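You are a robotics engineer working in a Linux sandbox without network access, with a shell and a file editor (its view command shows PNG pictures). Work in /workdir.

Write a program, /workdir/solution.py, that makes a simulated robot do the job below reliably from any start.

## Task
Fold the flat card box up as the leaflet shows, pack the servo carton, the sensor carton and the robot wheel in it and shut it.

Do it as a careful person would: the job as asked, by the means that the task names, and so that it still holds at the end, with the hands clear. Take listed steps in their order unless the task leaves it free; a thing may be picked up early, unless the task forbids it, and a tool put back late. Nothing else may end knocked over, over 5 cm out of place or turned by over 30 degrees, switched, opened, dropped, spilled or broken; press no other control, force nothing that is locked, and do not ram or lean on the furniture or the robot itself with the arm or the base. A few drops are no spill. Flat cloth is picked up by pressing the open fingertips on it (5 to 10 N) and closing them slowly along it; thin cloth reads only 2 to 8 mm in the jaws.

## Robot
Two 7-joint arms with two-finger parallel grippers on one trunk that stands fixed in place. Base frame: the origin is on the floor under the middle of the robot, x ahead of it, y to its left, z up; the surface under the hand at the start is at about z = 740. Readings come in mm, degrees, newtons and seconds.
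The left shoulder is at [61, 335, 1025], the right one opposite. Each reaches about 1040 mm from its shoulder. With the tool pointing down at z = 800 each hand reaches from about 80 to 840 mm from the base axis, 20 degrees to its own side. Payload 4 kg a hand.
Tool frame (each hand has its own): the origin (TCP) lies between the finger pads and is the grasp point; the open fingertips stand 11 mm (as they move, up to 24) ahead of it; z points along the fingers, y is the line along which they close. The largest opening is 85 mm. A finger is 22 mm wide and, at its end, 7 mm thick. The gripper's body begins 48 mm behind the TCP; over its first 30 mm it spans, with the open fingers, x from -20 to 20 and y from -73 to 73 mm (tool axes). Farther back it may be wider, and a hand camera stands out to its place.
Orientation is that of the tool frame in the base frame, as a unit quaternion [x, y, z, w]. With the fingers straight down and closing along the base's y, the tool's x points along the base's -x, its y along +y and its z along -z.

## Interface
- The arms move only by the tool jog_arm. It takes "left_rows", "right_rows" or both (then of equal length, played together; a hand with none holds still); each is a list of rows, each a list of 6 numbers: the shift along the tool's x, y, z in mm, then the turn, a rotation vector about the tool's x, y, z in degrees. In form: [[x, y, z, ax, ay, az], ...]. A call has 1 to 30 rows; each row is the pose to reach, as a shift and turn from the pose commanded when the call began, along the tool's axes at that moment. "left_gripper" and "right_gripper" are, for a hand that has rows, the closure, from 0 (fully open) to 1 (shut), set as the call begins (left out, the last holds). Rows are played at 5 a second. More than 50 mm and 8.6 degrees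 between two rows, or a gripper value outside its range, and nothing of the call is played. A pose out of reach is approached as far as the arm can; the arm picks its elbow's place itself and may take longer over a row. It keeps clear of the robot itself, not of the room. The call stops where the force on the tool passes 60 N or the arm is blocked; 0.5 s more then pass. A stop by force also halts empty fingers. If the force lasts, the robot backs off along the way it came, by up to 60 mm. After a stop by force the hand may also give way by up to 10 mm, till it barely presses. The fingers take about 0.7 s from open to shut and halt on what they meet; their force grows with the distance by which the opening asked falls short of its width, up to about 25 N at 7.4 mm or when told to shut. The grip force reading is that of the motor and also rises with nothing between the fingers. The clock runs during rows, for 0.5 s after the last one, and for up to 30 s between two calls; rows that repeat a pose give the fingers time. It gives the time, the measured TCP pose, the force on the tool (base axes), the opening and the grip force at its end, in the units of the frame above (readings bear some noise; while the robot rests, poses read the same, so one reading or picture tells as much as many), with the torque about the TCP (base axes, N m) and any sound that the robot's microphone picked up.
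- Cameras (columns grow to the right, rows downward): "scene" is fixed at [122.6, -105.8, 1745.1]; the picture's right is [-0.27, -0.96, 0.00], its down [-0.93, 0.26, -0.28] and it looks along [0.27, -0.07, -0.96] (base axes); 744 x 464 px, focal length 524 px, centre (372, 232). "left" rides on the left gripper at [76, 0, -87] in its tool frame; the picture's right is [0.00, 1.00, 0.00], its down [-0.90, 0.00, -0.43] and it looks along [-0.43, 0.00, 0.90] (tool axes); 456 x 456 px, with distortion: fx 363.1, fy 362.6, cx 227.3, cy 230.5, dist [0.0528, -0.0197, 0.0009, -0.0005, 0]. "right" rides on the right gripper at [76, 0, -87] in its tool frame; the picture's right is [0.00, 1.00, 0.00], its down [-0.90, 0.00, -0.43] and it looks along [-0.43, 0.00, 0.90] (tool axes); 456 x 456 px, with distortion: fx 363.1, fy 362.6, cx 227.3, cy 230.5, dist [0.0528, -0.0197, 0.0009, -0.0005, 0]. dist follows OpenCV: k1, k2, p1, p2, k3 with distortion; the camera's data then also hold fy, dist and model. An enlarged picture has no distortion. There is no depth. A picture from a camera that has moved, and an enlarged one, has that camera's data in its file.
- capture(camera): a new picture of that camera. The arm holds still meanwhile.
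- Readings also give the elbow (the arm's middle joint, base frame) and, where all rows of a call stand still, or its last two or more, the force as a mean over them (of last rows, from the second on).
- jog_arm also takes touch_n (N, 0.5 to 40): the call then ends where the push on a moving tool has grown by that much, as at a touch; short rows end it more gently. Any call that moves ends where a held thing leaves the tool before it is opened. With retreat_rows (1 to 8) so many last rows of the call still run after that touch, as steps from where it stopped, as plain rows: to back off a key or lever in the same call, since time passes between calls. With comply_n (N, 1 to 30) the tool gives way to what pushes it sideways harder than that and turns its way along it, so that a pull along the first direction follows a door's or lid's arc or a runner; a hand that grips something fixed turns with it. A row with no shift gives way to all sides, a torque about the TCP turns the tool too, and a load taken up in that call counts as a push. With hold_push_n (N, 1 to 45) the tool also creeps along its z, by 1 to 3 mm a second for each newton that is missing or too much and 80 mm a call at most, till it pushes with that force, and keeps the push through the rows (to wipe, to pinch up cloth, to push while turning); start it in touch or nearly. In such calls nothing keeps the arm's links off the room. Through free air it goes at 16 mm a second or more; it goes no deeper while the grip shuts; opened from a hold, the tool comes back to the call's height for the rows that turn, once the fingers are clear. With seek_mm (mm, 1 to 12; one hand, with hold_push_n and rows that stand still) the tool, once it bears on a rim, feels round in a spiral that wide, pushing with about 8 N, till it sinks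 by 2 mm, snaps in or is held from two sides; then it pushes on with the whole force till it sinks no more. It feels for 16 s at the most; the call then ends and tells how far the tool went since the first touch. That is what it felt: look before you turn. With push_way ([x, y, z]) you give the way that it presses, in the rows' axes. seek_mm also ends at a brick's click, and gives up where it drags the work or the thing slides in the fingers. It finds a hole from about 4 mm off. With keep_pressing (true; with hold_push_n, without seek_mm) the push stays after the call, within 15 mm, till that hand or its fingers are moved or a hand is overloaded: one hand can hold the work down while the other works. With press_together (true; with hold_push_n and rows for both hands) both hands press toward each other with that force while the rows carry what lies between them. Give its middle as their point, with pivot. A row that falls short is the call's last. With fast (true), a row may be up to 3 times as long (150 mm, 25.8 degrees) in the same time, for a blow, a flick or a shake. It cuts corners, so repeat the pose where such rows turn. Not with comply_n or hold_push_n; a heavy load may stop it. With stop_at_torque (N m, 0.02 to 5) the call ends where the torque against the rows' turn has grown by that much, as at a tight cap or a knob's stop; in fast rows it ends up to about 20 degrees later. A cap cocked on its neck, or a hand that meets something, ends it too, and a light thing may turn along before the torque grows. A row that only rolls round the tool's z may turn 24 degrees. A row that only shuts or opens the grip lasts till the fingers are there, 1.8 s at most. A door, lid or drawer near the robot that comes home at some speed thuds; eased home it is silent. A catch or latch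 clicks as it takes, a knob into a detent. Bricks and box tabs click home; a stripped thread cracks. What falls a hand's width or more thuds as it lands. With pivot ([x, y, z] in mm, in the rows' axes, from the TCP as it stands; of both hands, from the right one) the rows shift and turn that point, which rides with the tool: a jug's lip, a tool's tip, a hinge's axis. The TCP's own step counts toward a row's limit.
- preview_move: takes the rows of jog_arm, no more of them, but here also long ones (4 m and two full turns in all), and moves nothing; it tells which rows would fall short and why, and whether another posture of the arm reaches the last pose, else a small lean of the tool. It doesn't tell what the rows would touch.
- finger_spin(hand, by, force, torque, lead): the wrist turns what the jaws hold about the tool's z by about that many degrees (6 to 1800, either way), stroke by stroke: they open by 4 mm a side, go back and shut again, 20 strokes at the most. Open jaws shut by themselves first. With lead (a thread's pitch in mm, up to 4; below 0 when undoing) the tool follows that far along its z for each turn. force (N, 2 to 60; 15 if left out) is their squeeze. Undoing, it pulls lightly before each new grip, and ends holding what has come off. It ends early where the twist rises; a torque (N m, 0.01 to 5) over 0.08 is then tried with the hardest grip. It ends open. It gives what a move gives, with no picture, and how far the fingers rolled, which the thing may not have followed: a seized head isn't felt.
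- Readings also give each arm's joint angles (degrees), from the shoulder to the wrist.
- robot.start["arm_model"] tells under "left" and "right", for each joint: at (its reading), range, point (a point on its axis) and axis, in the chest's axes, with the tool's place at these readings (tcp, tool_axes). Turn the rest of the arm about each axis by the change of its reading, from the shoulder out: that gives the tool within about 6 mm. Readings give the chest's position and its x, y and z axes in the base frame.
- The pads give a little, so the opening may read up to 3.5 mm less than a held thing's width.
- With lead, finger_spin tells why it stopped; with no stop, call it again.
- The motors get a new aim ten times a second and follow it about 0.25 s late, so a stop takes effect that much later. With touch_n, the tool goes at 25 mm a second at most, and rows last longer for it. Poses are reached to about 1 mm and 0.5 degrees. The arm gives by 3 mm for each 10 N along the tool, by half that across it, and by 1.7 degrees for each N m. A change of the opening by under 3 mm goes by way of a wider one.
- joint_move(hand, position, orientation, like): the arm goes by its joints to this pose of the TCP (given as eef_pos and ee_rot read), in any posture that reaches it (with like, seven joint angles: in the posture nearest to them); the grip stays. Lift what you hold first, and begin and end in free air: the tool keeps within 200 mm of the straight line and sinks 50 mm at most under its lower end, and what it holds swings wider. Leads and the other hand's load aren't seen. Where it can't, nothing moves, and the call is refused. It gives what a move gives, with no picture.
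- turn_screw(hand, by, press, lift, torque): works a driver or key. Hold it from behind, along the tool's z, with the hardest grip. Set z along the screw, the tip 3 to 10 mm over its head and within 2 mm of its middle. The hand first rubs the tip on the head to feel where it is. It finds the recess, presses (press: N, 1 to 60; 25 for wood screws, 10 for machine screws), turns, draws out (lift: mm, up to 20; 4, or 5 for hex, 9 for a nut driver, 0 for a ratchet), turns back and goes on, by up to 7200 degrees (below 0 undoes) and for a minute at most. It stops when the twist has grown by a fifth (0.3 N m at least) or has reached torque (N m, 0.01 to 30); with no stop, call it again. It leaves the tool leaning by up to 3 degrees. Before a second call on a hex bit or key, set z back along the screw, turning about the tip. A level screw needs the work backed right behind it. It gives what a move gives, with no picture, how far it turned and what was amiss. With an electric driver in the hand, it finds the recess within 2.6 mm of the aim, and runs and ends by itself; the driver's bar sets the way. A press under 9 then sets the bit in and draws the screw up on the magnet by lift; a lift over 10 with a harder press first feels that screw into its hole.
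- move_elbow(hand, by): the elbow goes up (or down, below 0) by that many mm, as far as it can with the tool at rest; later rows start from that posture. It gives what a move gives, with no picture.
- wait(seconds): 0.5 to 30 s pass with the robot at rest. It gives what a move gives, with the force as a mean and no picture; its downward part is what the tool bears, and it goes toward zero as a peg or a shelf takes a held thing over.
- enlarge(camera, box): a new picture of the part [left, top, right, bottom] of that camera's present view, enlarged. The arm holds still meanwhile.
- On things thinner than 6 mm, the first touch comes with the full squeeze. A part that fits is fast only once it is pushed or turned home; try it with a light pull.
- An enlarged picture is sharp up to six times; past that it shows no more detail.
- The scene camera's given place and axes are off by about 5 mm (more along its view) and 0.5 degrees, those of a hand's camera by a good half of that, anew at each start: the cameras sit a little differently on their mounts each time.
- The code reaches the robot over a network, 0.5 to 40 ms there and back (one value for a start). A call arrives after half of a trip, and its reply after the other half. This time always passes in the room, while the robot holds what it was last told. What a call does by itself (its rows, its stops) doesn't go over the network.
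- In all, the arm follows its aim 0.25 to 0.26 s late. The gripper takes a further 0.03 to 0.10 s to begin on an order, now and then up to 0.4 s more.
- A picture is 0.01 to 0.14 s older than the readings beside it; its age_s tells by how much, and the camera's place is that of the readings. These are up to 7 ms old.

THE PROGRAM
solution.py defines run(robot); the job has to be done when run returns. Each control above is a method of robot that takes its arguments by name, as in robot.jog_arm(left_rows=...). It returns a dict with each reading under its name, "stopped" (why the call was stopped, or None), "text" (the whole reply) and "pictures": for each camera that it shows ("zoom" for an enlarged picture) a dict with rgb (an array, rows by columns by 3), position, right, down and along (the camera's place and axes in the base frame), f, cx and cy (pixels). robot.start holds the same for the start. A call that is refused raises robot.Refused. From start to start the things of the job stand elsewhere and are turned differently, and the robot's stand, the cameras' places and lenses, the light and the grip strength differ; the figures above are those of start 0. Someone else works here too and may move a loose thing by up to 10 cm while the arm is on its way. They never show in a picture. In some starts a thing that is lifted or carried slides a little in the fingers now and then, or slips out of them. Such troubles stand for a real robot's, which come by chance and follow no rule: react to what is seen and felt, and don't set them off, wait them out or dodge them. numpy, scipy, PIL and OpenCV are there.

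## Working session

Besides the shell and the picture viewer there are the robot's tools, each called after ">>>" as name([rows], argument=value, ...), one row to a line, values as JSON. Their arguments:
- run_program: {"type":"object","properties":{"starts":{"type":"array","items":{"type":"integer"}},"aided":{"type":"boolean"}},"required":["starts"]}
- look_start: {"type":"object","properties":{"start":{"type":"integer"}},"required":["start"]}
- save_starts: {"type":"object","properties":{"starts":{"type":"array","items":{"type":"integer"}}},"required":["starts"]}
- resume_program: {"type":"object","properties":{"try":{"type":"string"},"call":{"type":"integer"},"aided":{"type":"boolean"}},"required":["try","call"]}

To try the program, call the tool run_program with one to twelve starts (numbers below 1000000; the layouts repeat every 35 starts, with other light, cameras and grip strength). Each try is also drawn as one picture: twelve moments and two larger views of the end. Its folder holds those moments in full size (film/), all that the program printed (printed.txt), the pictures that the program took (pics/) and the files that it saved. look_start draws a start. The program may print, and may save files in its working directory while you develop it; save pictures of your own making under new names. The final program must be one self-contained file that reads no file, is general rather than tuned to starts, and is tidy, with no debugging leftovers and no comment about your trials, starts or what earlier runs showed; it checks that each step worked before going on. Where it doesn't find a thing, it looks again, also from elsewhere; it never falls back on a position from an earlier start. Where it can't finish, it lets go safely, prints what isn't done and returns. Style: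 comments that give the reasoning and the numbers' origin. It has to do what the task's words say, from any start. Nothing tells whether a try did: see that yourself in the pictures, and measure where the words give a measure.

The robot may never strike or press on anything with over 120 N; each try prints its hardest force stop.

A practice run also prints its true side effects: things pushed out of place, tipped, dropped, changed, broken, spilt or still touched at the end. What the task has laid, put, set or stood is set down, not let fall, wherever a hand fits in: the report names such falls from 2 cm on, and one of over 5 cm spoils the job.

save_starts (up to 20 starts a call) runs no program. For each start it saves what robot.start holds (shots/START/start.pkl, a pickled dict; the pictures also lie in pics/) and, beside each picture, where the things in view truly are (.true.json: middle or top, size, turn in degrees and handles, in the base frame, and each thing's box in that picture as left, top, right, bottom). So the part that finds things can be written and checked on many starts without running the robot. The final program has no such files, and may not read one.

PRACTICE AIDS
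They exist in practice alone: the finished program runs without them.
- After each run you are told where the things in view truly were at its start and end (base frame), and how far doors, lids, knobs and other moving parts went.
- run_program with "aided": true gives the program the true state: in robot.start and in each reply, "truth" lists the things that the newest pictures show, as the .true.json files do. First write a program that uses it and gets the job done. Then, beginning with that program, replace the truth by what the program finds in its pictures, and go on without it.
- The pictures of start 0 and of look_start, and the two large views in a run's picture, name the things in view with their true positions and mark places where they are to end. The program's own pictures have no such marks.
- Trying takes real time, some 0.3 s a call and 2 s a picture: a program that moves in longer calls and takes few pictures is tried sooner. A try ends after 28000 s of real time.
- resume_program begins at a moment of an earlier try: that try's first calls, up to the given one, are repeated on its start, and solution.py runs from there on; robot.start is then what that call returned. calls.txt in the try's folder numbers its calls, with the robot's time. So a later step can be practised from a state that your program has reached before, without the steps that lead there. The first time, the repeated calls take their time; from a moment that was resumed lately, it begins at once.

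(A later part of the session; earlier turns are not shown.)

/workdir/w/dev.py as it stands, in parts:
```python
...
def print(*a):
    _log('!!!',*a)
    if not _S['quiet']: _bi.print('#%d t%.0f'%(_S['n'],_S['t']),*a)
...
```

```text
truly, at the start (base frame, mm): flat card box middle [457.0, -47.0, 741.0], turned -155.0 degrees; servo carton middle [654.0, 74.0, 752.0], turned -39.0 degrees; flat card box inside top [458.0, -49.0, 743.0], turned -155.0 degrees; sensor carton middle [523.0, 106.0, 753.0], turned 178.0 degrees; robot wheel middle [644.0, 184.0, 750.0], turned -118.0 degrees; flat card box left front ear middle [519.0, 100.0, 741.0], turned to -0.0 degrees (shut 90.0, open 0.0); flat card box back wall middle [503.0, -146.0, 741.0], turned to -0.0 degrees (shut 90.0, open 0.0); flat card box inner wall middle [387.0, 105.0, 741.0], turned to 0.0 degrees (shut 90.0, open 0.0); flat card box lid middle [546.0, -239.0, 741.0], turned to 0.0 degrees (shut 90.0, open 0.0); flat card box wall top middle [399.0, 78.0, 741.0], turned to 0.0 degrees (shut 90.0, open 0.0); flat card box right lid wing middle [450.0, -287.0, 741.0], turned to 0.0 degrees (shut 90.0, open 0.0); flat card box right back ear middle [395.0, -194.0, 741.0], turned to 0.0 degrees (shut 90.0, open 0.0); flat card box front wall middle [412.0, 51.0, 741.0], turned to 0.0 degrees (shut 90.0, open 0.0); flat card box left lid wing middle [645.0, -197.0, 741.0], turned to 0.0 degrees (shut 90.0, open 0.0); flat card box left back ear middle [609.0, -96.0, 741.0], turned to 0.0 degrees (shut 90.0, open 0.0); flat card box lid flap middle [587.0, -329.0, 741.0], turned to 0.0 degrees (shut 90.0, open 0.0)
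truly, at the end (base frame, mm): flat card box middle [397.0, 13.0, 741.0], turned -180.0 degrees; flat card box wall top middle [396.0, 91.0, 794.0], turned to 93.1 degrees (shut 90.0, open 0.0); flat card box front wall middle [396.0, 95.0, 768.0], turned to 89.5 degrees (shut 90.0, open 0.0); flat card box inner wall middle [396.0, 87.0, 768.0], turned to 86.1 degrees (shut 90.0, open 0.0); flat card box lid middle [397.0, 6.0, 791.0], turned to 94.5 degrees (shut 90.0, open 0.0); flat card box lid flap middle [396.0, 83.0, 766.0], turned to 85.2 degrees (shut 90.0, open 0.0); flat card box right lid wing middle [312.0, 8.0, 771.0], turned to 96.4 degrees (shut 90.0, open 0.0); flat card box left lid wing middle [482.0, 9.0, 771.0], turned to 96.3 degrees (shut 90.0, open 0.0); flat card box right side middle [306.0, 12.0, 768.0], turned to 90.8 degrees (shut 90.0, open 0.0); flat card box left side middle [488.0, 13.0, 768.0], turned to 89.7 degrees (shut 90.0, open 0.0); flat card box back wall middle [397.0, -70.0, 768.0], turned to 87.8 degrees (shut 90.0, open 0.0); box leaflet middle [796.0, -194.0, 873.0], turned -94.0 degrees
truly, parts that move: flat card box left front ear turns from 90 (shut) to 0 (open) degrees: -0 at the start, -65.1 to 162 on the way, 89.6 at the end; flat card box back wall turns from 90 (shut) to 0 (open) degrees: -0 at the start, -0.7 to 91.3 on the way, 87.8 at the end; flat card box inner wall turns from 90 (shut) to 0 (open) degrees: 0 at the start, 0 to 108.9 on the way, 86.1 at the end; flat card box lid turns from 90 (shut) to 0 (open) degrees: 0 at the start, -0.4 to 94.5 on the way, 94.5 at the end; flat card box wall top turns from 90 (shut) to 0 (open) degrees: 0 at the start, -0.2 to 98.3 on the way, 93.1 at the end;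 flat card box right lid wing turns from 90 (shut) to 0 (open) degrees: 0 at the start, -0.1 to 166.7 on the way, 96.4 at the end; flat card box right back ear turns from 90 (shut) to 0 (open) degrees: 0 at the start, -71.7 to 163.9 on the way, 89.5 at the end; flat card box front wall turns from 90 (shut) to 0 (open) degrees: 0 at the start, -0.1 to 90.5 on the way, 89.5 at the end
Trying to pack the parts: stopped in row 11 (left hand): the held thing left the tool; the commanded pose is now the measured one.
The box is folded, packed and shut.

start 3517: the program ran to its end; ended at 782 s after 415 calls; force stops 0; side effects: none; picture: runs/053_start3517/film.png
truly, at the start (base frame, mm): flat card box middle [385.0, -188.0, 742.0], turned 172.0 degrees; servo carton middle [343.0, 168.0, 752.0], turned -73.0 degrees; flat card box inside top [384.0, -190.0, 743.0], turned 172.0 degrees; sensor carton middle [620.0, 65.0, 750.0], turned -103.0 degrees; robot wheel middle [588.0, 156.0, 750.0], turned -66.0 degrees; box leaflet middle [713.0, -240.0, 873.0], turned -88.0 degrees; flat card box left back ear middle [487.0, -311.0, 742.0], turned to -0.0 degrees (shut 90.0, open 0.0); flat card box left lid wing middle [461.0, -416.0, 741.0], turned to -0.0 degrees (shut 90.0, open 0.0); flat card box left side middle [502.0, -205.0, 742.0], turned to -0.0 degrees (shut 90.0, open 0.0); flat card box back wall middle [370.0, -295.0, 742.0], turned to -0.1 degrees (shut 90.0, open 0.0); flat card box lid middle [355.0, -397.0, 741.0], turned to 0.1 degrees (shut 90.0, open 0.0); flat card box left front ear middle [516.0, -98.0, 742.0], turned to -0.0 degrees (shut 90.0, open 0.0); flat card box lid flap middle [342.0, -495.0, 741.0], turned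 to -0.0 degrees (shut 90.0, open 0.0); flat card box inner wall middle [408.0, -22.0, 742.0], turned to 0.0 degrees (shut 90.0, open 0.0); flat card box wall top middle [404.0, -51.0, 742.0], turned to -0.0 degrees (shut 90.0, open 0.0); flat card box front wall middle [400.0, -81.0, 742.0], turned to 0.0 degrees (shut 90.0, open 0.0)
truly, at the end (base frame, mm): flat card box middle [380.0, 9.0, 741.0], turned 179.0 degrees; flat card box wall top middle [381.0, 87.0, 795.0], turned to 89.6 degrees (shut 90.0, open 0.0); flat card box front wall middle [381.0, 91.0, 768.0], turned to 89.5 degrees (shut 90.0, open 0.0); flat card box inner wall middle [381.0, 84.0, 768.0], turned to 89.7 degrees (shut 90.0, open 0.0); flat card box lid middle [380.0, 3.0, 791.0], turned to 93.3 degrees (shut 90.0, open 0.0); flat card box lid flap middle [381.0, 80.0, 766.0], turned to 86.7 degrees (shut 90.0, open 0.0); flat card box left lid wing middle [465.0, 4.0, 771.0], turned to 96.0 degrees (shut 90.0, open 0.0); flat card box right lid wing middle [296.0, 7.0, 771.0], turned to 96.7 degrees (shut 90.0, open 0.0); flat card box right side middle [289.0, 10.0, 768.0], turned to 90.8 degrees (shut 90.0, open 0.0); flat card box left side middle [472.0, 8.0, 768.0], turned to 89.6 degrees (shut 90.0, open 0.0); flat card box back wall middle [379.0, -73.0, 768.0], turned to 89.1 degrees (shut 90.0, open 0.0); box leaflet middle [713.0, -240.0, 873.0], turned -88.0 degrees
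truly, parts that move: flat card box left back ear turns from 90 (shut) to 0 (open) degrees: -0 at the start, -66.8 to 165.8 on the way, 89.6 at the end; flat card box left lid wing turns from 90 (shut) to 0 (open) degrees: -0 at the start, -0 to 166 on the way, 96 at the end; flat card box left side turns from 90 (shut) to 0 (open) degrees: -0 at the start, -0 to 157.5 on the way, 89.6 at the end; flat card box back wall turns from 90 (shut) to 0 (open) degrees: -0.1 at the start, -1 to 91.2 on the way, 89.1 at the end; flat card box lid turns from 90 (shut) to 0 (open) degrees: 0.1 at the start, -0.4 to 93.3 on the way, 93.3 at the end; flat card box left front ear turns from 90 (shut) to 0 (open) degrees: -0 at the start, -66.8 to 162.3 on the way, 89.6 at the end; flat card box lid flap turns from 90 (shut) to 0 (open) degrees: -0 at the start, -0 to 119.1 on the way, 86.7 at the end; flat card box inner wall turns from 90 (shut) to 0 (open) degrees: 0 at the start, 0 to 109.7 on the way, 89.7 at the end
Trying to pack the parts: the fingers met something beside the servo carton.
The box is folded, packed and shut.

start 3519: the program ran to its end; ended at 829 s after 414 calls; force stops 0; side effects: none; picture: runs/053_start3519/film.png
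truly, at the start (base frame, mm): flat card box middle [523.0, -181.0, 742.0], turned 144.0 degrees; servo carton middle [430.0, 93.0, 752.0], turned 179.0 degrees; flat card box inside top [522.0, -182.0, 743.0], turned 144.0 degrees; sensor carton middle [725.0, 138.0, 750.0], turned 15.0 degrees; robot wheel middle [608.0, 67.0, 750.0], turned -82.0 degrees; flat card box back wall middle [459.0, -268.0, 742.0], turned to -0.1 degrees (shut 90.0, open 0.0); flat card box left back ear middle [554.0, -338.0, 742.0], turned to -0.0 degrees (shut 90.0, open 0.0); flat card box lid middle [398.0, -351.0, 741.0], turned to 0.1 degrees (shut 90.0, open 0.0); flat card box right back ear middle [364.0, -197.0, 742.0], turned to -0.0 degrees (shut 90.0, open 0.0); flat card box right front ear middle [492.0, -24.0, 742.0], turned to -0.0 degrees (shut 90.0, open 0.0); flat card box left side middle [618.0, -251.0, 742.0], turned to -0.0 degrees (shut 90.0, open 0.0); flat card box left lid wing middle [482.0, -417.0, 741.0], turned to -0.0 degrees (shut 90.0, open 0.0); flat card box right side middle [428.0, -111.0, 742.0], turned to -0.0 degrees (shut 90.0, open 0.0); flat card box right lid wing middle [309.0, -290.0, 741.0], turned to 0.0 degrees (shut 90.0, open 0.0); flat card box front wall middle [587.0, -94.0, 742.0], turned to 0.0 degrees (shut 90.0, open 0.0); flat card box lid flap middle [339.0, -430.0, 741.0], turned to -0.0 degrees (shut 90.0, open 0.0)
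truly, at the end (base frame, mm): flat card box middle [447.0, -14.0, 741.0], turned 179.0 degrees; flat card box inside top [447.0, -16.0, 743.0], turned 179.0 degrees; flat card box wall top middle [449.0, 64.0, 795.0], turned to 89.1 degrees (shut 90.0, open 0.0); flat card box front wall middle [449.0, 68.0, 768.0], turned to 89.5 degrees (shut 90.0, open 0.0); flat card box inner wall middle [449.0, 60.0, 769.0], turned to 90.1 degrees (shut 90.0, open 0.0); flat card box lid middle [447.0, -19.0, 792.0], turned to 92.4 degrees (shut 90.0, open 0.0); flat card box right lid wing middle [362.0, -15.0, 771.0], turned to 96.1 degrees (shut 90.0, open 0.0); flat card box left lid wing middle [532.0, -19.0, 771.0], turned to 95.8 degrees (shut 90.0, open 0.0); flat card box right side middle [356.0, -12.0, 768.0], turned to 90.8 degrees (shut 90.0, open 0.0); flat card box left side middle [539.0, -17.0, 768.0], turned to 89.5 degrees (shut 90.0, open 0.0); flat card box back wall middle [445.0, -96.0, 768.0], turned to 89.8 degrees (shut 90.0, open 0.0)
truly, parts that move: flat card box back wall turns from 90 (shut) to 0 (open) degrees: -0.1 at the start, -1.2 to 91.3 on the way, 89.8 at the end; flat card box left back ear turns from 90 (shut) to 0 (open) degrees: -0 at the start, -67.8 to 164 on the way, 89.6 at the end; flat card box lid turns from 90 (shut) to 0 (open) degrees: 0.1 at the start, -0.4 to 92.4 on the way, 92.4 at the end; flat card box right back ear turns from 90 (shut) to 0 (open) degrees: -0 at the start, -71.9 to 164.1 on the way, 90 at the end; flat card box right front ear turns from 90 (shut) to 0 (open) degrees: -0 at the start, -72 to 164.4 on the way, 89.6 at the end; flat card box left side turns from 90 (shut) to 0 (open) degrees: -0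 at the start, -0 to 157.8 on the way, 89.5 at the end; flat card box left lid wing turns from 90 (shut) to 0 (open) degrees: -0 at the start, -0.1 to 165.5 on the way, 95.8 at the end; flat card box right side turns from 90 (shut) to 0 (open) degrees: -0 at the start, -0.1 to 159 on the way, 90.8 at the end
The box is folded, packed and shut.

start 3521: the program ran to its end; ended at 847 s after 440 calls; force stops 1, the hardest at 60 N; side effects: none; picture: runs/053_start3521/film.png
truly, at the start (base frame, mm): flat card box middle [338.0, -14.0, 741.0], turned -170.0 degrees; servo carton middle [277.0, 245.0, 752.0], turned 92.0 degrees; flat card box inside top [338.0, -16.0, 743.0], turned -170.0 degrees; sensor carton middle [542.0, -19.0, 750.0], turned -9.0 degrees; robot wheel middle [503.0, 182.0, 750.0], turned -135.0 degrees; flat card box left back ear middle [474.0, -99.0, 741.0], turned to 0.0 degrees (shut 90.0, open 0.0); flat card box left lid wing middle [483.0, -206.0, 741.0], turned to 0.0 degrees (shut 90.0, open 0.0); flat card box back wall middle [358.0, -121.0, 741.0], turned to -0.0 degrees (shut 90.0, open 0.0); flat card box lid middle [376.0, -222.0, 741.0], turned to 0.0 degrees (shut 90.0, open 0.0); flat card box left side middle [454.0, 7.0, 741.0], turned to 0.0 degrees (shut 90.0, open 0.0); flat card box lid flap middle [394.0, -319.0, 741.0], turned to 0.0 degrees (shut 90.0, open 0.0); box leaflet middle [722.0, -146.0, 873.0], turned -93.0 degrees; flat card box left front ear middle [434.0, 113.0, 741.0], turned to -0.0 degrees (shut 90.0, open 0.0); flat card box right lid wing middle [271.0, -245.0, 741.0], turned to 0.0 degrees (shut 90.0, open 0.0); flat card box right back ear middle [241.0, -142.0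, 741.0], turned to 0.0 degrees (shut 90.0, open 0.0); flat card box right side middle [222.0, -36.0, 741.0], turned to -0.0 degrees (shut 90.0, open 0.0)
truly, at the end (base frame, mm): flat card box middle [394.0, 13.0, 741.0], turned -179.0 degrees; flat card box wall top middle [393.0, 92.0, 794.0], turned to 92.1 degrees (shut 90.0, open 0.0); flat card box front wall middle [393.0, 95.0, 768.0], turned to 89.5 degrees (shut 90.0, open 0.0); flat card box inner wall middle [393.0, 88.0, 768.0], turned to 87.1 degrees (shut 90.0, open 0.0); flat card box lid middle [394.0, 8.0, 791.0], turned to 92.7 degrees (shut 90.0, open 0.0); flat card box lid flap middle [393.0, 84.0, 766.0], turned to 87.4 degrees (shut 90.0, open 0.0); flat card box right lid wing middle [309.0, 9.0, 771.0], turned to 96.2 degrees (shut 90.0, open 0.0); flat card box left lid wing middle [479.0, 12.0, 771.0], turned to 95.7 degrees (shut 90.0, open 0.0); flat card box right side middle [303.0, 12.0, 768.0], turned to 90.7 degrees (shut 90.0, open 0.0); flat card box left side middle [486.0, 15.0, 768.0], turned to 89.5 degrees (shut 90.0, open 0.0); flat card box back wall middle [395.0, -68.0, 768.0], turned to 89.8 degrees (shut 90.0, open 0.0); box leaflet middle [722.0, -146.0, 873.0], turned -93.0 degrees
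truly, parts that move: flat card box left back ear turns from 90 (shut) to 0 (open) degrees: 0 at the start, -66.1 to 164 on the way, 89.6 at the end; flat card box left lid wing turns from 90 (shut) to 0 (open) degrees: 0 at the start, 0 to 165.3 on the way, 95.7 at the end; flat card box back wall turns from 90 (shut) to 0 (open) degrees: -0 at the start, -1 to 91.2 on the way, 89.8 at the end; flat card box lid turns from 90 (shut) to 0 (open) degrees: 0 at the start, -0.5 to 92.7 on the way, 92.7 at the end; flat card box left side turns from 90 (shut) to 0 (open) degrees: 0 at the start, 0 to 157.3 on the way, 89.5 at the end; flat card box lid flap turns from 90 (shut) to 0 (open) degrees: 0 at the start, -0.1 to 120.5 on the way, 87.4 at the end; flat card box left front ear turns from 90 (shut) to 0 (open) degrees: -0 at the start, -66.2 to 162.7 on the way, 89.6 at the end; flat card box right lid wing turns from 90 (shut) to 0 (open) degrees: 0 at the start, 0 to 166.4 on the way, 96.2 at the end
Trying to place the blank: stopped in row 7 (left hand): the held thing left the tool; the commanded pose is now the measured one.
Trying to place the blank: stopped in row 13 (left hand): the force on the tool passed its limit at 60 N (the readings are from after the stop); the commanded pose is now the measured one.
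The box is folded, packed and shut.

start 3522: the program ran to its end; ended at 815 s after 448 calls; force stops 0; side effects: none; picture: runs/053_start3522/film.png
truly, at the start (base frame, mm): flat card box middle [452.0, -126.0, 741.0], turned 167.0 degrees; servo carton middle [305.0, 106.0, 752.0], turned 62.0 degrees; flat card box inside top [451.0, -128.0, 743.0], turned 167.0 degrees; sensor carton middle [278.0, 208.0, 750.0], turned 4.0 degrees; robot wheel middle [458.0, 138.0, 750.0], turned 76.0 degrees; box leaflet middle [701.0, -165.0, 873.0], turned -99.0 degrees; flat card box left side middle [567.0, -152.0, 741.0], turned to 0.0 degrees (shut 90.0, open 0.0); flat card box left back ear middle [543.0, -257.0, 741.0], turned to 0.0 degrees (shut 90.0, open 0.0); flat card box back wall middle [428.0, -232.0, 741.0], turned to -0.0 degrees (shut 90.0, open 0.0); flat card box left front ear middle [590.0, -47.0, 741.0], turned to -0.0 degrees (shut 90.0, open 0.0); flat card box front wall middle [475.0, -20.0, 741.0], turned to -0.0 degrees (shut 90.0, open 0.0); flat card box wall top middle [482.0, 9.0, 741.0], turned to -0.0 degrees (shut 90.0, open 0.0); flat card box left lid wing middle [509.0, -359.0, 741.0], turned to 0.0 degrees (shut 90.0, open 0.0); flat card box right side middle [336.0, -100.0, 741.0], turned to 0.0 degrees (shut 90.0, open 0.0); flat card box lid middle [405.0, -332.0, 741.0], turned to 0.0 degrees (shut 90.0, open 0.0); flat card box right back ear middle [313.0, -205.0, 741.0], turned to 0.0 degrees (shut 90.0, open 0.0)
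truly, at the end (base frame, mm): flat card box wall top middle [377.0, 92.0, 794.0], turned to 93.4 degrees (shut 90.0, open 0.0); flat card box front wall middle [377.0, 95.0, 768.0], turned to 89.5 degrees (shut 90.0, open 0.0); flat card box lid flap middle [377.0, 83.0, 769.0], turned to 86.1 degrees (shut 90.0, open 0.0); flat card box inner wall middle [377.0, 88.0, 768.0], turned to 85.8 degrees (shut 90.0, open 0.0); flat card box lid middle [376.0, 6.0, 793.0], turned to 93.7 degrees (shut 90.0, open 0.0); flat card box right lid wing middle [292.0, 9.0, 772.0], turned to 96.7 degrees (shut 90.0, open 0.0); flat card box left lid wing middle [461.0, 9.0, 772.0], turned to 95.5 degrees (shut 90.0, open 0.0); flat card box right side middle [285.0, 14.0, 768.0], turned to 90.8 degrees (shut 90.0, open 0.0); flat card box left side middle [468.0, 13.0, 768.0], turned to 89.7 degrees (shut 90.0, open 0.0); flat card box back wall middle [376.0, -69.0, 768.0], turned to 87.7 degrees (shut 90.0, open 0.0); box leaflet middle [701.0, -165.0, 873.0], turned -99.0 degrees
truly, parts that move: flat card box left side turns from 90 (shut) to 0 (open) degrees: 0 at the start, 0 to 158 on the way, 89.7 at the end; flat card box left back ear turns from 90 (shut) to 0 (open) degrees: 0 at the start, -68.5 to 164.4 on the way, 89.5 at the end; flat card box back wall turns from 90 (shut) to 0 (open) degrees: -0 at the start, -0.8 to 91.2 on the way, 87.7 at the end; flat card box left front ear turns from 90 (shut) to 0 (open) degrees: -0 at the start, -68.5 to 162.7 on the way, 89.6 at the end; flat card box front wall turns from 90 (shut) to 0 (open) degrees: -0 at the start, -0.1 to 90.5 on the way, 89.5 at the end; flat card box wall top turns from 90 (shut) to 0 (open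) degrees: -0 at the start, -0.2 to 98.5 on the way, 93.4 at the end; flat card box left lid wing turns from 90 (shut) to 0 (open) degrees: 0 at the start, 0 to 165.3 on the way, 95.5 at the end; flat card box right side turns from 90 (shut) to 0 (open) degrees: 0 at the start, 0 to 159 on the way, 90.8 at the end
Trying to pack the parts: stopped in row 11 (left hand): the held thing left the tool; the commanded pose is now the measured one.
The box is folded, packed and shut.

start 3523: the program ran to its end; ended at 1008 s after 512 calls; force stops 0; side effects: none; picture: runs/053_start3523/film.png
truly, at the start (base frame, mm): flat card box middle [512.0, -260.0, 742.0], turned 13.0 degrees; servo carton middle [363.0, 131.0, 752.0], turned 152.0 degrees; flat card box inside top [512.0, -258.0, 743.0], turned 13.0 degrees; sensor carton middle [725.0, 58.0, 750.0], turned 124.0 degrees; robot wheel middle [538.0, 114.0, 750.0], turned -119.0 degrees; flat card box lid flap middle [444.0, 42.0, 741.0], turned to -0.0 degrees (shut 90.0, open 0.0); flat card box back wall middle [489.0, -154.0, 742.0], turned to -0.1 degrees (shut 90.0, open 0.0); flat card box left side middle [397.0, -286.0, 742.0], turned to -0.0 degrees (shut 90.0, open 0.0); flat card box left back ear middle [374.0, -181.0, 742.0], turned to -0.0 degrees (shut 90.0, open 0.0); flat card box right side middle [628.0, -234.0, 742.0], turned to -0.0 degrees (shut 90.0, open 0.0); flat card box front wall middle [536.0, -366.0, 742.0], turned to 0.0 degrees (shut 90.0, open 0.0); flat card box right back ear middle [604.0, -129.0, 742.0], turned to -0.0 degrees (shut 90.0, open 0.0); box leaflet middle [766.0, -228.0, 873.0], turned -82.0 degrees; flat card box right lid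 wing middle [570.0, -27.0, 741.0], turned to -0.0 degrees (shut 90.0, open 0.0); flat card box wall top middle [543.0, -395.0, 742.0], turned to -0.0 degrees (shut 90.0, open 0.0); flat card box left front ear middle [421.0, -391.0, 742.0], turned to -0.0 degrees (shut 90.0, open 0.0)
truly, at the end (base frame, mm): flat card box wall top middle [401.0, 112.0, 794.0], turned to 91.5 degrees (shut 90.0, open 0.0); flat card box lid flap middle [401.0, 103.0, 770.0], turned to 86.6 degrees (shut 90.0, open 0.0); flat card box front wall middle [401.0, 115.0, 768.0], turned to 89.5 degrees (shut 90.0, open 0.0); flat card box lid middle [396.0, 26.0, 793.0], turned to 93.2 degrees (shut 90.0, open 0.0); flat card box inner wall middle [401.0, 108.0, 768.0], turned to 87.7 degrees (shut 90.0, open 0.0); flat card box right lid wing middle [312.0, 34.0, 773.0], turned to 96.2 degrees (shut 90.0, open 0.0); flat card box left lid wing middle [481.0, 24.0, 773.0], turned to 96.0 degrees (shut 90.0, open 0.0); flat card box right side middle [306.0, 39.0, 768.0], turned to 90.7 degrees (shut 90.0, open 0.0); flat card box left side middle [488.0, 28.0, 768.0], turned to 89.6 degrees (shut 90.0, open 0.0); flat card box back wall middle [392.0, -49.0, 768.0], turned to 87.7 degrees (shut 90.0, open 0.0); box leaflet middle [766.0, -228.0, 873.0], turned -82.0 degrees
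truly, parts that move: flat card box lid flap turns from 90 (shut) to 0 (open) degrees: -0 at the start, -0 to 121.1 on the way, 86.6 at the end; flat card box back wall turns from 90 (shut) to 0 (open) degrees: -0.1 at the start, -0.8 to 91.2 on the way, 87.7 at the end; flat card box left side turns from 90 (shut) to 0 (open) degrees: -0 at the start, -0 to 156.8 on the way, 89.6 at the end; flat card box left back ear turns from 90 (shut) to 0 (open) degrees: -0 at the start, -64.6 to 164.2 on the way, 89.5 at the end; flat card box right side turns from 90 (shut) to 0 (open) degrees: -0 at the start, -0.3 to 159.3 on the way, 90.7 at the end; flat card box front wall turns from 90 (shut) to 0 (open) degrees: 0 at the start, -0.1 to 90.5 on the way, 89.5 at the end; flat card box right back ear turns from 90 (shut) to 0 (open) degrees: -0 at the start, -72.8 to 162.7 on the way, 89.5 at the end; flat card box right lid wing turns from 90 (shut) to 0 (open) degrees: -0 at the start, -0 to 166.3 on the way, 96.2 at the end
Trying to fold the wings in: the finger does not find the card's edge.
The box is folded, packed and shut.

start 3525: the program ran to its end; ended at 791 s after 414 calls; force stops 0; side effects: none; picture: runs/053_start3525/film.png
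truly, at the start (base frame, mm): flat card box middle [417.0, -66.0, 742.0], turned -146.0 degrees; servo carton middle [436.0, 178.0, 752.0], turned -95.0 degrees; flat card box inside top [418.0, -67.0, 743.0], turned -146.0 degrees; sensor carton middle [650.0, 26.0, 750.0], turned -133.0 degrees; robot wheel middle [522.0, 193.0, 750.0], turned 19.0 degrees; flat card box back wall middle [478.0, -155.0, 742.0], turned to -0.1 degrees (shut 90.0, open 0.0); flat card box left back ear middle [575.0, -88.0, 742.0], turned to -0.0 degrees (shut 90.0, open 0.0); flat card box lid middle [536.0, -240.0, 741.0], turned to 0.1 degrees (shut 90.0, open 0.0); flat card box left lid wing middle [627.0, -182.0, 741.0], turned to -0.0 degrees (shut 90.0, open 0.0); flat card box left side middle [514.0, 1.0, 742.0], turned to -0.0 degrees (shut 90.0, open 0.0); flat card box right back ear middle [380.0, -221.0, 742.0], turned to -0.0 degrees (shut 90.0, open 0.0); flat card box right lid wing middle [449.0, -304.0, 741.0], turned to -0.0 degrees (shut 90.0, open 0.0); flat card box lid flap middle [592.0, -321.0, 741.0], turned to -0.0 degrees (shut 90.0, open 0.0); box leaflet middle [774.0, -250.0, 873.0], turned -91.0 degrees; flat card box left front ear middle [453.0, 90.0, 742.0], turned to -0.0 degrees (shut 90.0, open 0.0); flat card box right side middle [319.0, -133.0, 742.0], turned to -0.0 degrees (shut 90.0, open 0.0)
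truly, at the end (base frame, mm): flat card box wall top middle [404.0, 92.0, 795.0], turned to 90.1 degrees (shut 90.0, open 0.0); flat card box lid flap middle [404.0, 84.0, 771.0], turned to 86.8 degrees (shut 90.0, open 0.0); flat card box lid middle [406.0, 6.0, 794.0], turned to 92.9 degrees (shut 90.0, open 0.0); flat card box front wall middle [404.0, 95.0, 768.0], turned to 89.5 degrees (shut 90.0, open 0.0); flat card box inner wall middle [404.0, 88.0, 768.0], turned to 89.1 degrees (shut 90.0, open 0.0); flat card box right lid wing middle [321.0, 8.0, 773.0], turned to 95.2 degrees (shut 90.0, open 0.0); flat card box left lid wing middle [490.0, 11.0, 773.0], turned to 96.5 degrees (shut 90.0, open 0.0); flat card box right side middle [315.0, 12.0, 768.0], turned to 90.7 degrees (shut 90.0, open 0.0); flat card box left side middle [497.0, 15.0, 768.0], turned to 89.5 degrees (shut 90.0, open 0.0); flat card box back wall middle [407.0, -69.0, 768.0], turned to 87.7 degrees (shut 90.0, open 0.0); box leaflet middle [774.0, -250.0, 873.0], turned -91.0 degrees
truly, parts that move: flat card box back wall turns from 90 (shut) to 0 (open) degrees: -0.1 at the start, -1 to 91.3 on the way, 87.7 at the end; flat card box left back ear turns from 90 (shut) to 0 (open) degrees: -0 at the start, -67.2 to 163.6 on the way, 89.5 at the end; flat card box lid turns from 90 (shut) to 0 (open) degrees: 0.1 at the start, -0.4 to 92.9 on the way, 92.9 at the end; flat card box left lid wing turns from 90 (shut) to 0 (open) degrees: -0 at the start, -0 to 166.8 on the way, 96.5 at the end; flat card box left side turns from 90 (shut) to 0 (open) degrees: -0 at the start, -0 to 157.6 on the way, 89.5 at the end; flat card box right back ear turns from 90 (shut) to 0 (open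) degrees: -0 at the start, -73.2 to 164.8 on the way, 89.5 at the end; flat card box right lid wing turns from 90 (shut) to 0 (open) degrees: -0 at the start, -0.2 to 164.9 on the way, 95.2 at the end; flat card box lid flap turns from 90 (shut) to 0 (open) degrees: -0 at the start, -0 to 120.4 on the way, 86.8 at the end
The box is folded, packed and shut.

start 3527: the program ran to its end; ended at 805 s after 412 calls; force stops 0; side effects: none; picture: runs/053_start3527/film.png
truly, at the start (base frame, mm): flat card box middle [430.0, -108.0, 741.0], turned 178.0 degrees; servo carton middle [646.0, 36.0, 752.0], turned 117.0 degrees; flat card box inside top [430.0, -109.0, 743.0], turned 178.0 degrees; sensor carton middle [341.0, 87.0, 752.0], turned -117.0 degrees; robot wheel middle [406.0, 222.0, 750.0], turned 90.0 degrees; flat card box left back ear middle [544.0, -219.0, 741.0], turned to 0.0 degrees (shut 90.0, open 0.0); flat card box left side middle [548.0, -112.0, 741.0], turned to -0.0 degrees (shut 90.0, open 0.0); flat card box back wall middle [426.0, -216.0, 741.0], turned to 0.0 degrees (shut 90.0, open 0.0); flat card box left lid wing middle [530.0, -326.0, 741.0], turned to 0.0 degrees (shut 90.0, open 0.0); flat card box lid middle [423.0, -319.0, 741.0], turned to 0.0 degrees (shut 90.0, open 0.0); flat card box left front ear middle [551.0, -4.0, 742.0], turned to -0.0 degrees (shut 90.0, open 0.0); flat card box front wall middle [433.0, 1.0, 741.0], turned to -0.0 degrees (shut 90.0, open 0.0); flat card box right back ear middle [308.0, -211.0, 741.0], turned to 0.0 degrees (shut 90.0, open 0.0); flat card box right side middle [312.0, -104.0, 741.0], turned to 0.0 degrees (shut 90.0, open 0.0); box leaflet middle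 [796.0, -281.0, 873.0], turned -94.0 degrees; flat card box wall top middle [434.0, 30.0, 741.0], turned to -0.0 degrees (shut 90.0, open 0.0)
truly, at the end (base frame, mm): flat card box middle [396.0, 10.0, 741.0], turned 180.0 degrees; flat card box wall top middle [396.0, 89.0, 795.0], turned to 88.6 degrees (shut 90.0, open 0.0); flat card box front wall middle [396.0, 92.0, 768.0], turned to 89.5 degrees (shut 90.0, open 0.0); flat card box inner wall middle [396.0, 85.0, 769.0], turned to 90.6 degrees (shut 90.0, open 0.0); flat card box lid middle [396.0, 5.0, 791.0], turned to 92.7 degrees (shut 90.0, open 0.0); flat card box lid flap middle [396.0, 81.0, 766.0], turned to 87.5 degrees (shut 90.0, open 0.0); flat card box left lid wing middle [481.0, 7.0, 771.0], turned to 96.0 degrees (shut 90.0, open 0.0); flat card box right lid wing middle [311.0, 8.0, 771.0], turned to 95.5 degrees (shut 90.0, open 0.0); flat card box right side middle [305.0, 10.0, 768.0], turned to 90.8 degrees (shut 90.0, open 0.0); flat card box left side middle [488.0, 10.0, 768.0], turned to 89.5 degrees (shut 90.0, open 0.0); flat card box back wall middle [396.0, -71.0, 768.0], turned to 89.8 degrees (shut 90.0, open 0.0); box leaflet middle [796.0, -281.0, 873.0], turned -94.0 degrees
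truly, parts that move: flat card box left back ear turns from 90 (shut) to 0 (open) degrees: 0 at the start, -64.4 to 165.1 on the way, 89.6 at the end; flat card box left side turns from 90 (shut) to 0 (open) degrees: -0 at the start, -0 to 156.8 on the way, 89.5 at the end; flat card box back wall turns from 90 (shut) to 0 (open) degrees: 0 at the start, -1.1 to 91.2 on the way, 89.8 at the end; flat card box left lid wing turns from 90 (shut) to 0 (open) degrees: 0 at the start, 0 to 165.9 on the way, 96 at the end; flat card box lid turns from 90 (shut) to 0 (open) degrees: 0 at the start, -0.4 to 92.7 on the way, 92.7 at the end; flat card box left front ear turns from 90 (shut) to 0 (open) degrees: -0 at the start, -64.5 to 162.4 on the way, 89.6 at the end; flat card box front wall turns from 90 (shut) to 0 (open) degrees: -0 at the start, -0.1 to 90.5 on the way, 89.5 at the end; flat card box right back ear turns from 90 (shut) to 0 (open) degrees: 0 at the start, -71.9 to 163.3 on the way, 90 at the end
The box is folded, packed and shut.

start 3531: the program ran to its end; ended at 878 s after 443 calls; force stops 0; side effects: none; picture: runs/053_start3531/film.png
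truly, at the start (base frame, mm): flat card box middle [428.0, -207.0, 741.0], turned 158.0 degrees; servo carton middle [488.0, 43.0, 752.0], turned -13.0 degrees; flat card box inside top [428.0, -209.0, 743.0], turned 158.0 degrees; sensor carton middle [292.0, 207.0, 750.0], turned -163.0 degrees; robot wheel middle [487.0, 127.0, 750.0], turned -173.0 degrees; flat card box left back ear middle [498.0, -351.0, 741.0], turned to 0.0 degrees (shut 90.0, open 0.0); box leaflet middle [715.0, -274.0, 873.0], turned -90.0 degrees; flat card box left side middle [538.0, -251.0, 741.0], turned to 0.0 degrees (shut 90.0, open 0.0); flat card box left lid wing middle [448.0, -447.0, 741.0], turned to 0.0 degrees (shut 90.0, open 0.0); flat card box back wall middle [388.0, -308.0, 741.0], turned to -0.0 degrees (shut 90.0, open 0.0); flat card box lid middle [350.0, -404.0, 741.0], turned to 0.0 degrees (shut 90.0, open 0.0); flat card box left front ear middle [578.0, -151.0, 741.0], turned to -0.0 degrees (shut 90.0, open 0.0); flat card box inner wall middle [490.0, -52.0, 741.0], turned to -0.0 degrees (shut 90.0, open 0.0); flat card box front wall middle [468.0, -107.0, 741.0], turned to -0.0 degrees (shut 90.0, open 0.0); flat card box lid flap middle [313.0, -495.0, 741.0], turned to 0.0 degrees (shut 90.0, open 0.0); flat card box right back ear middle [279.0, -263.0, 741.0], turned to 0.0 degrees (shut 90.0, open 0.0)
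truly, at the end (base frame, mm): flat card box middle [396.0, 12.0, 741.0], turned 180.0 degrees; flat card box wall top middle [397.0, 90.0, 794.0], turned to 90.6 degrees (shut 90.0, open 0.0); flat card box front wall middle [397.0, 94.0, 768.0], turned to 89.5 degrees (shut 90.0, open 0.0); flat card box inner wall middle [397.0, 87.0, 768.0], turned to 88.6 degrees (shut 90.0, open 0.0); flat card box lid middle [396.0, 6.0, 791.0], turned to 93.2 degrees (shut 90.0, open 0.0); flat card box lid flap middle [397.0, 83.0, 766.0], turned to 86.8 degrees (shut 90.0, open 0.0); flat card box left lid wing middle [481.0, 8.0, 771.0], turned to 95.8 degrees (shut 90.0, open 0.0); flat card box right lid wing middle [311.0, 9.0, 771.0], turned to 96.1 degrees (shut 90.0, open 0.0); flat card box left side middle [488.0, 11.0, 768.0], turned to 89.6 degrees (shut 90.0, open 0.0); flat card box right side middle [305.0, 13.0, 768.0], turned to 90.8 degrees (shut 90.0, open 0.0); flat card box back wall middle [395.0, -70.0, 768.0], turned to 89.2 degrees (shut 90.0, open 0.0); box leaflet middle [715.0, -274.0, 873.0], turned -90.0 degrees
truly, parts that move: flat card box left back ear turns from 90 (shut) to 0 (open) degrees: 0 at the start, -66.5 to 166.7 on the way, 89.6 at the end; flat card box left side turns from 90 (shut) to 0 (open) degrees: 0 at the start, 0 to 157.4 on the way, 89.6 at the end; flat card box left lid wing turns from 90 (shut) to 0 (open) degrees: 0 at the start, 0 to 165.4 on the way, 95.8 at the end; flat card box back wall turns from 90 (shut) to 0 (open) degrees: -0 at the start, -1 to 91.2 on the way, 89.2 at the end; flat card box lid turns from 90 (shut) to 0 (open) degrees: 0 at the start, -0.4 to 93.2 on the way, 93.2 at the end; flat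 card box left front ear turns from 90 (shut) to 0 (open) degrees: -0 at the start, -66.5 to 163.9 on the way, 89.6 at the end; flat card box inner wall turns from 90 (shut) to 0 (open) degrees: -0 at the start, -0.1 to 109.1 on the way, 88.6 at the end; flat card box front wall turns from 90 (shut) to 0 (open) degrees: -0 at the start, -0.2 to 90.5 on the way, 89.5 at the end
The box is folded, packed and shut.
```

```bash
cd /workdir; ls runs/053_start3521 runs/053_start3521/pics | head -70 | tr '\n' ' '; echo; sed -n 1,100p runs/053_start3521/calls.txt | cut -c1-170
```

```text
runs/053_start3521: calls.txt film film.png pics printed.txt solution.py  runs/053_start3521/pics: 000_left.json 000_left.png 000_right.json 000_right.png 000_scene.json 000_scene.png 003_right.json 003_right.png 007_left.json 007_left.png 011_right.json 011_right.png 015_left.json 015_left.png 021_left.json 021_left.png 032_left.json 032_left.png 040_left.json 040_left.png 050_left.json 050_left.png 057_left.json 057_left.png 068_left.json 068_left.png 074_left.json 074_left.png 075_right.json 075_right.png 085_left.json 085_left.png 086_right.json 086_right.png 089_left.json 089_left.png 090_right.json 090_right.png 100_left.json 100_left.png 101_right.json 101_right.png 104_left.json 104_left.png 105_right.json 105_right.png 116_left.json 116_left.png 117_right.json 117_right.png 121_left.json 121_left.png 122_right.json 122_right.png 127_left.json 127_left.png 128_right.json 128_right.png 175_left.json 175_left.png 176_right.json 
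1 2.9 s joint_move
2 3.8 s jog_arm
3 3.8 s capture
4 19.1 s joint_move
5 20.0 s jog_arm
6 20.0 s capture
7 34.0 s joint_move
8 34.9 s jog_arm
9 34.9 s capture
10 49.1 s joint_move
11 50.0 s jog_arm
12 50.0 s capture
13 53.0 s jog_arm
14 63.1 s joint_move
15 64.3 s jog_arm
16 65.2 s jog_arm
17 65.2 s capture
18 66.8 s jog_arm
19 69.5 s jog_arm
20 71.4 s jog_arm
21 74.3 s jog_arm
22 76.2 s jog_arm
23 77.5 s jog_arm
24 78.8 s jog_arm
25 80.1 s jog_arm
26 80.1 s capture
27 82.3 s jog_arm
28 83.0 s jog_arm
29 85.3 s joint_move
30 86.4 s jog_arm
31 87.3 s jog_arm
32 87.3 s capture
33 88.6 s jog_arm
34 91.4 s jog_arm
35 93.1 s jog_arm
36 95.0 s jog_arm
37 96.7 s jog_arm
38 97.8 s jog_arm
39 99.0 s jog_arm
40 99.0 s capture
41 100.1 s jog_arm
42 101.3 s jog_arm
43 107.1 s joint_move
44 108.2 s jog_arm
45 109.1 s jog_arm
46 109.2 s capture
47 110.2 s jog_arm
48 113.0 s jog_arm
49 114.7 s jog_arm
50 118.4 s jog_arm
51 120.9 s jog_arm
52 122.2 s jog_arm
53 123.5 s jog_arm
54 124.8 s jog_arm
55 124.8 s capture
56 126.5 s jog_arm
57 128.4 s jog_arm
58 133.6 s joint_move
59 134.4 s joint_move
60 134.4 s capture
61 134.5 s capture
62 136.3 s jog_arm
63 137.9 s jog_arm
64 140.9 s jog_arm
65 142.5 s jog_arm
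66 143.7 s jog_arm
67 144.4 s joint_move
68 145.2 s joint_move
69 145.2 s capture
70 145.2 s capture
71 146.8 s jog_arm
72 147.6 s joint_move
73 147.6 s capture
74 147.7 s capture
75 149.6 s jog_arm
76 151.2 s jog_arm
77 154.5 s jog_arm
78 155.8 s jog_arm
79 157.4 s jog_arm
80 158.5 s jog_arm
81 159.3 s joint_move
82 160.0 s joint_move
83 160.0 s capture
84 160.1 s capture
85 161.1 s jog_arm
86 161.8 s joint_move
87 161.8 s capture
88 161.9 s capture
89 163.7 s jog_arm
90 165.2 s jog_arm
91 168.4 s jog_arm
92 169.7 s jog_arm
93 171.2 s jog_arm
94 172.3 s jog_arm
95 173.1 s joint_move
96 173.9 s joint_move
97 173.9 s capture
98 173.9 s capture
99 175.3 s jog_arm
100 176.1 s joint_move
```

View /workdir/runs/053_start3521/film.png

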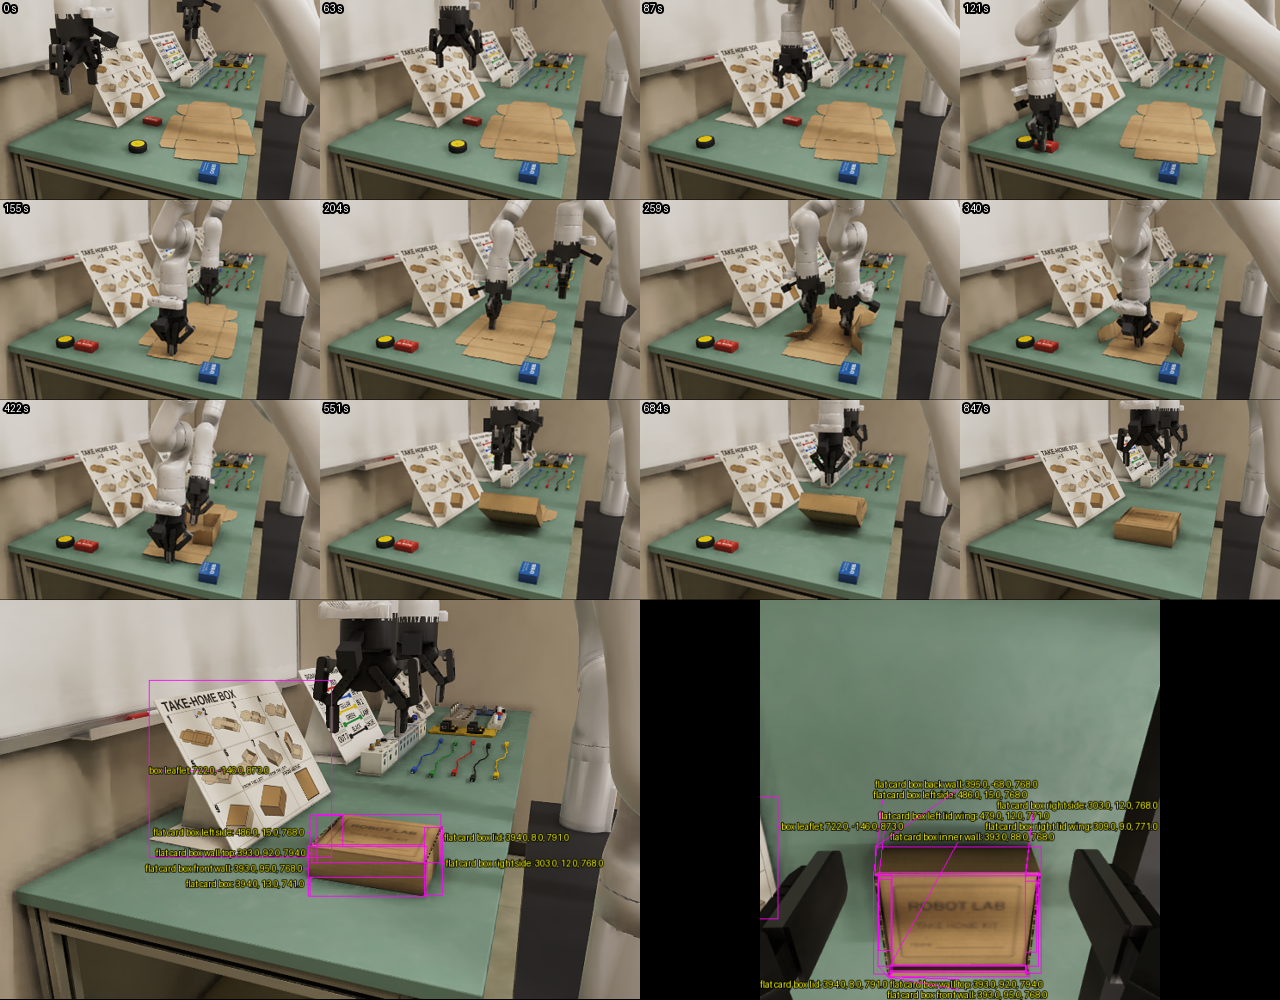

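```bash
cd /workdir && cat > solution.py <<'E'
def run(robot):
    print(robot.start["text"][:1500])
    for c in ("left","right","scene"):
        r=robot.capture(camera=c)
    for t in r.get("truth",[]):
        if t["name"] in ("flat card box","servo carton"): print(t["name"],t["centre"],t.get("yaw"))
E
```

```text
(no output)
```

>>> resume_program(try="053_start3521", call=77, aided=true)

```text
start 3521: the program ran to its end; ended at 155 s after 3 calls; force stops 1, the hardest at 60 N; side effects: kit box inner is still touched; kit box flap is still touched; picture: runs/054_start3521/film.png
truly, at the start (base frame, mm): flat card box middle [338.0, -14.0, 741.0], turned -170.0 degrees; servo carton middle [277.0, 245.0, 752.0], turned 92.0 degrees; flat card box inside top [338.0, -16.0, 743.0], turned -170.0 degrees; sensor carton middle [542.0, -19.0, 750.0], turned -9.0 degrees; robot wheel middle [503.0, 182.0, 750.0], turned -135.0 degrees; flat card box left back ear middle [474.0, -99.0, 741.0], turned to 0.0 degrees (shut 90.0, open 0.0); flat card box left lid wing middle [483.0, -206.0, 741.0], turned to 0.0 degrees (shut 90.0, open 0.0); flat card box back wall middle [358.0, -121.0, 741.0], turned to -0.0 degrees (shut 90.0, open 0.0); flat card box lid middle [376.0, -222.0, 741.0], turned to 0.0 degrees (shut 90.0, open 0.0); flat card box left side middle [454.0, 7.0, 741.0], turned to 0.0 degrees (shut 90.0, open 0.0); flat card box lid flap middle [394.0, -319.0, 741.0], turned to 0.0 degrees (shut 90.0, open 0.0); box leaflet middle [722.0, -146.0, 873.0], turned -93.0 degrees; flat card box left front ear middle [434.0, 113.0, 741.0], turned to -0.0 degrees (shut 90.0, open 0.0); flat card box right lid wing middle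 [271.0, -245.0, 741.0], turned to 0.0 degrees (shut 90.0, open 0.0); flat card box right back ear middle [241.0, -142.0, 741.0], turned to 0.0 degrees (shut 90.0, open 0.0); flat card box right side middle [222.0, -36.0, 741.0], turned to -0.0 degrees (shut 90.0, open 0.0)
truly, at the end (base frame, mm): flat card box middle [386.0, 11.0, 742.0], turned -178.0 degrees; servo carton middle [277.0, 245.0, 752.0], turned 92.0 degrees; sensor carton middle [647.0, 235.0, 750.0], turned -1.0 degrees; robot wheel middle [723.0, 236.0, 750.0], turned -135.0 degrees; flat card box lid flap middle [398.0, -299.0, 741.0], turned to -0.0 degrees (shut 90.0, open 0.0); flat card box inner wall middle [380.0, 178.0, 741.0], turned to 0.2 degrees (shut 90.0, open 0.0); flat card box wall top middle [381.0, 149.0, 741.0], turned to -0.2 degrees (shut 90.0, open 0.0); flat card box front wall middle [382.0, 119.0, 741.0], turned to -0.0 degrees (shut 90.0, open 0.0); flat card box lid middle [394.0, -200.0, 742.0], turned to -0.1 degrees (shut 90.0, open 0.0); flat card box left front ear middle [500.0, 123.0, 742.0], turned to 0.0 degrees (shut 90.0, open 0.0); flat card box left lid wing middle [501.0, -200.0, 742.0], turned to 0.1 degrees (shut 90.0, open 0.0); flat card box right lid wing middle [287.0, -208.0, 742.0], turned to 0.0 degrees (shut 90.0, open 0.0); flat card box right front ear middle [264.0, 114.0, 742.0], turned to 0.0 degrees (shut 90.0, open 0.0); flat card box left side middle [504.0, 15.0, 742.0], turned to 0.0 degrees (shut 90.0, open 0.0); flat card box back wall middle [390.0, -97.0, 742.0], turned to 0.0 degrees (shut 90.0, open 0.0); flat card box right side middle [268.0, 6.0, 742.0], turned to 0.0 degrees (shut 90.0, open 0.0)
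truly, parts that move: flat card box left back ear turns from 90 (shut) to 0 (open) degrees: 0 at the start, 0 to 0 on the way, 0 at the end; flat card box left lid wing turns from 90 (shut) to 0 (open) degrees: 0 at the start, 0 to 0.1 on the way, 0.1 at the end; flat card box back wall turns from 90 (shut) to 0 (open) degrees: -0 at the start, -0 to -0 on the way, 0 at the end; flat card box lid turns from 90 (shut) to 0 (open) degrees: 0 at the start, -0.1 to 0 on the way, -0.1 at the end; flat card box left side turns from 90 (shut) to 0 (open) degrees: 0 at the start, 0 to 0 on the way, 0 at the end; flat card box lid flap turns from 90 (shut) to 0 (open) degrees: 0 at the start, 0 to 0 on the way, -0 at the end; flat card box left front ear turns from 90 (shut) to 0 (open) degrees: -0 at the start, -0 to -0 on the way, 0 at the end; flat card box right lid wing turns from 90 (shut) to 0 (open) degrees: 0 at the start, 0 to 0 on the way, 0 at the end
time: 154.5
left_eef_pos: [396.8, 179.6, 766.6]
left_ee_rot: [0.707, 0.708, -0.001, -0.001]
left_ft_force: [-7.1, -3.1, 19.8]
left_mean force: [-7.2, -2.61, 19.63]
left_ft_torque: [-0.05, 0.19, 0.01]
left_gripper_width: 0.0
left_gripper_force: 11.3
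left_joint angles: [15.6, 36.8, -11.2, 120.7, 16.5, 23.9, -129.9]
left_elbow: [301.1, 269.1, 1361.8]
right_eef_pos: [398.0, -298.9, 766.3]
right_ee_rot: [-0.705, 0.709, -0.001, 0.001]
right_ft_force: [-1.4, -6.8, 19.5]
right_mean force: [-2.36, -7.58, 19.93]
right_ft_torque: [-0.12, 0.02, -0.04]
right_gripper_width: 0.0
right_gripper_force: 11.2
right_joint angles: [-1.8, 34.8, -9.3, 126.4, 15.8, 19.7, -111.0]
right_elbow: [303.1, -344.0, 1371.5]
left joints allow a turn about the tool's z of: [360.0, -130.0]
right joints allow a turn about the tool's z of: [150.0, -340.0]
chest position: [-0.7, -0.1, 1024.8]
chest axes: [[1.0, 0.0, 0.0007], [0.0, 1.0, 0.0001], [-0.0007, -0.0001, 1.0]]
stops so far: 1, the hardest at 60 N
flat card box [386.0, 11.0, 742.0] -178.0
servo carton [277.0, 245.0, 752.0] 92.0
```

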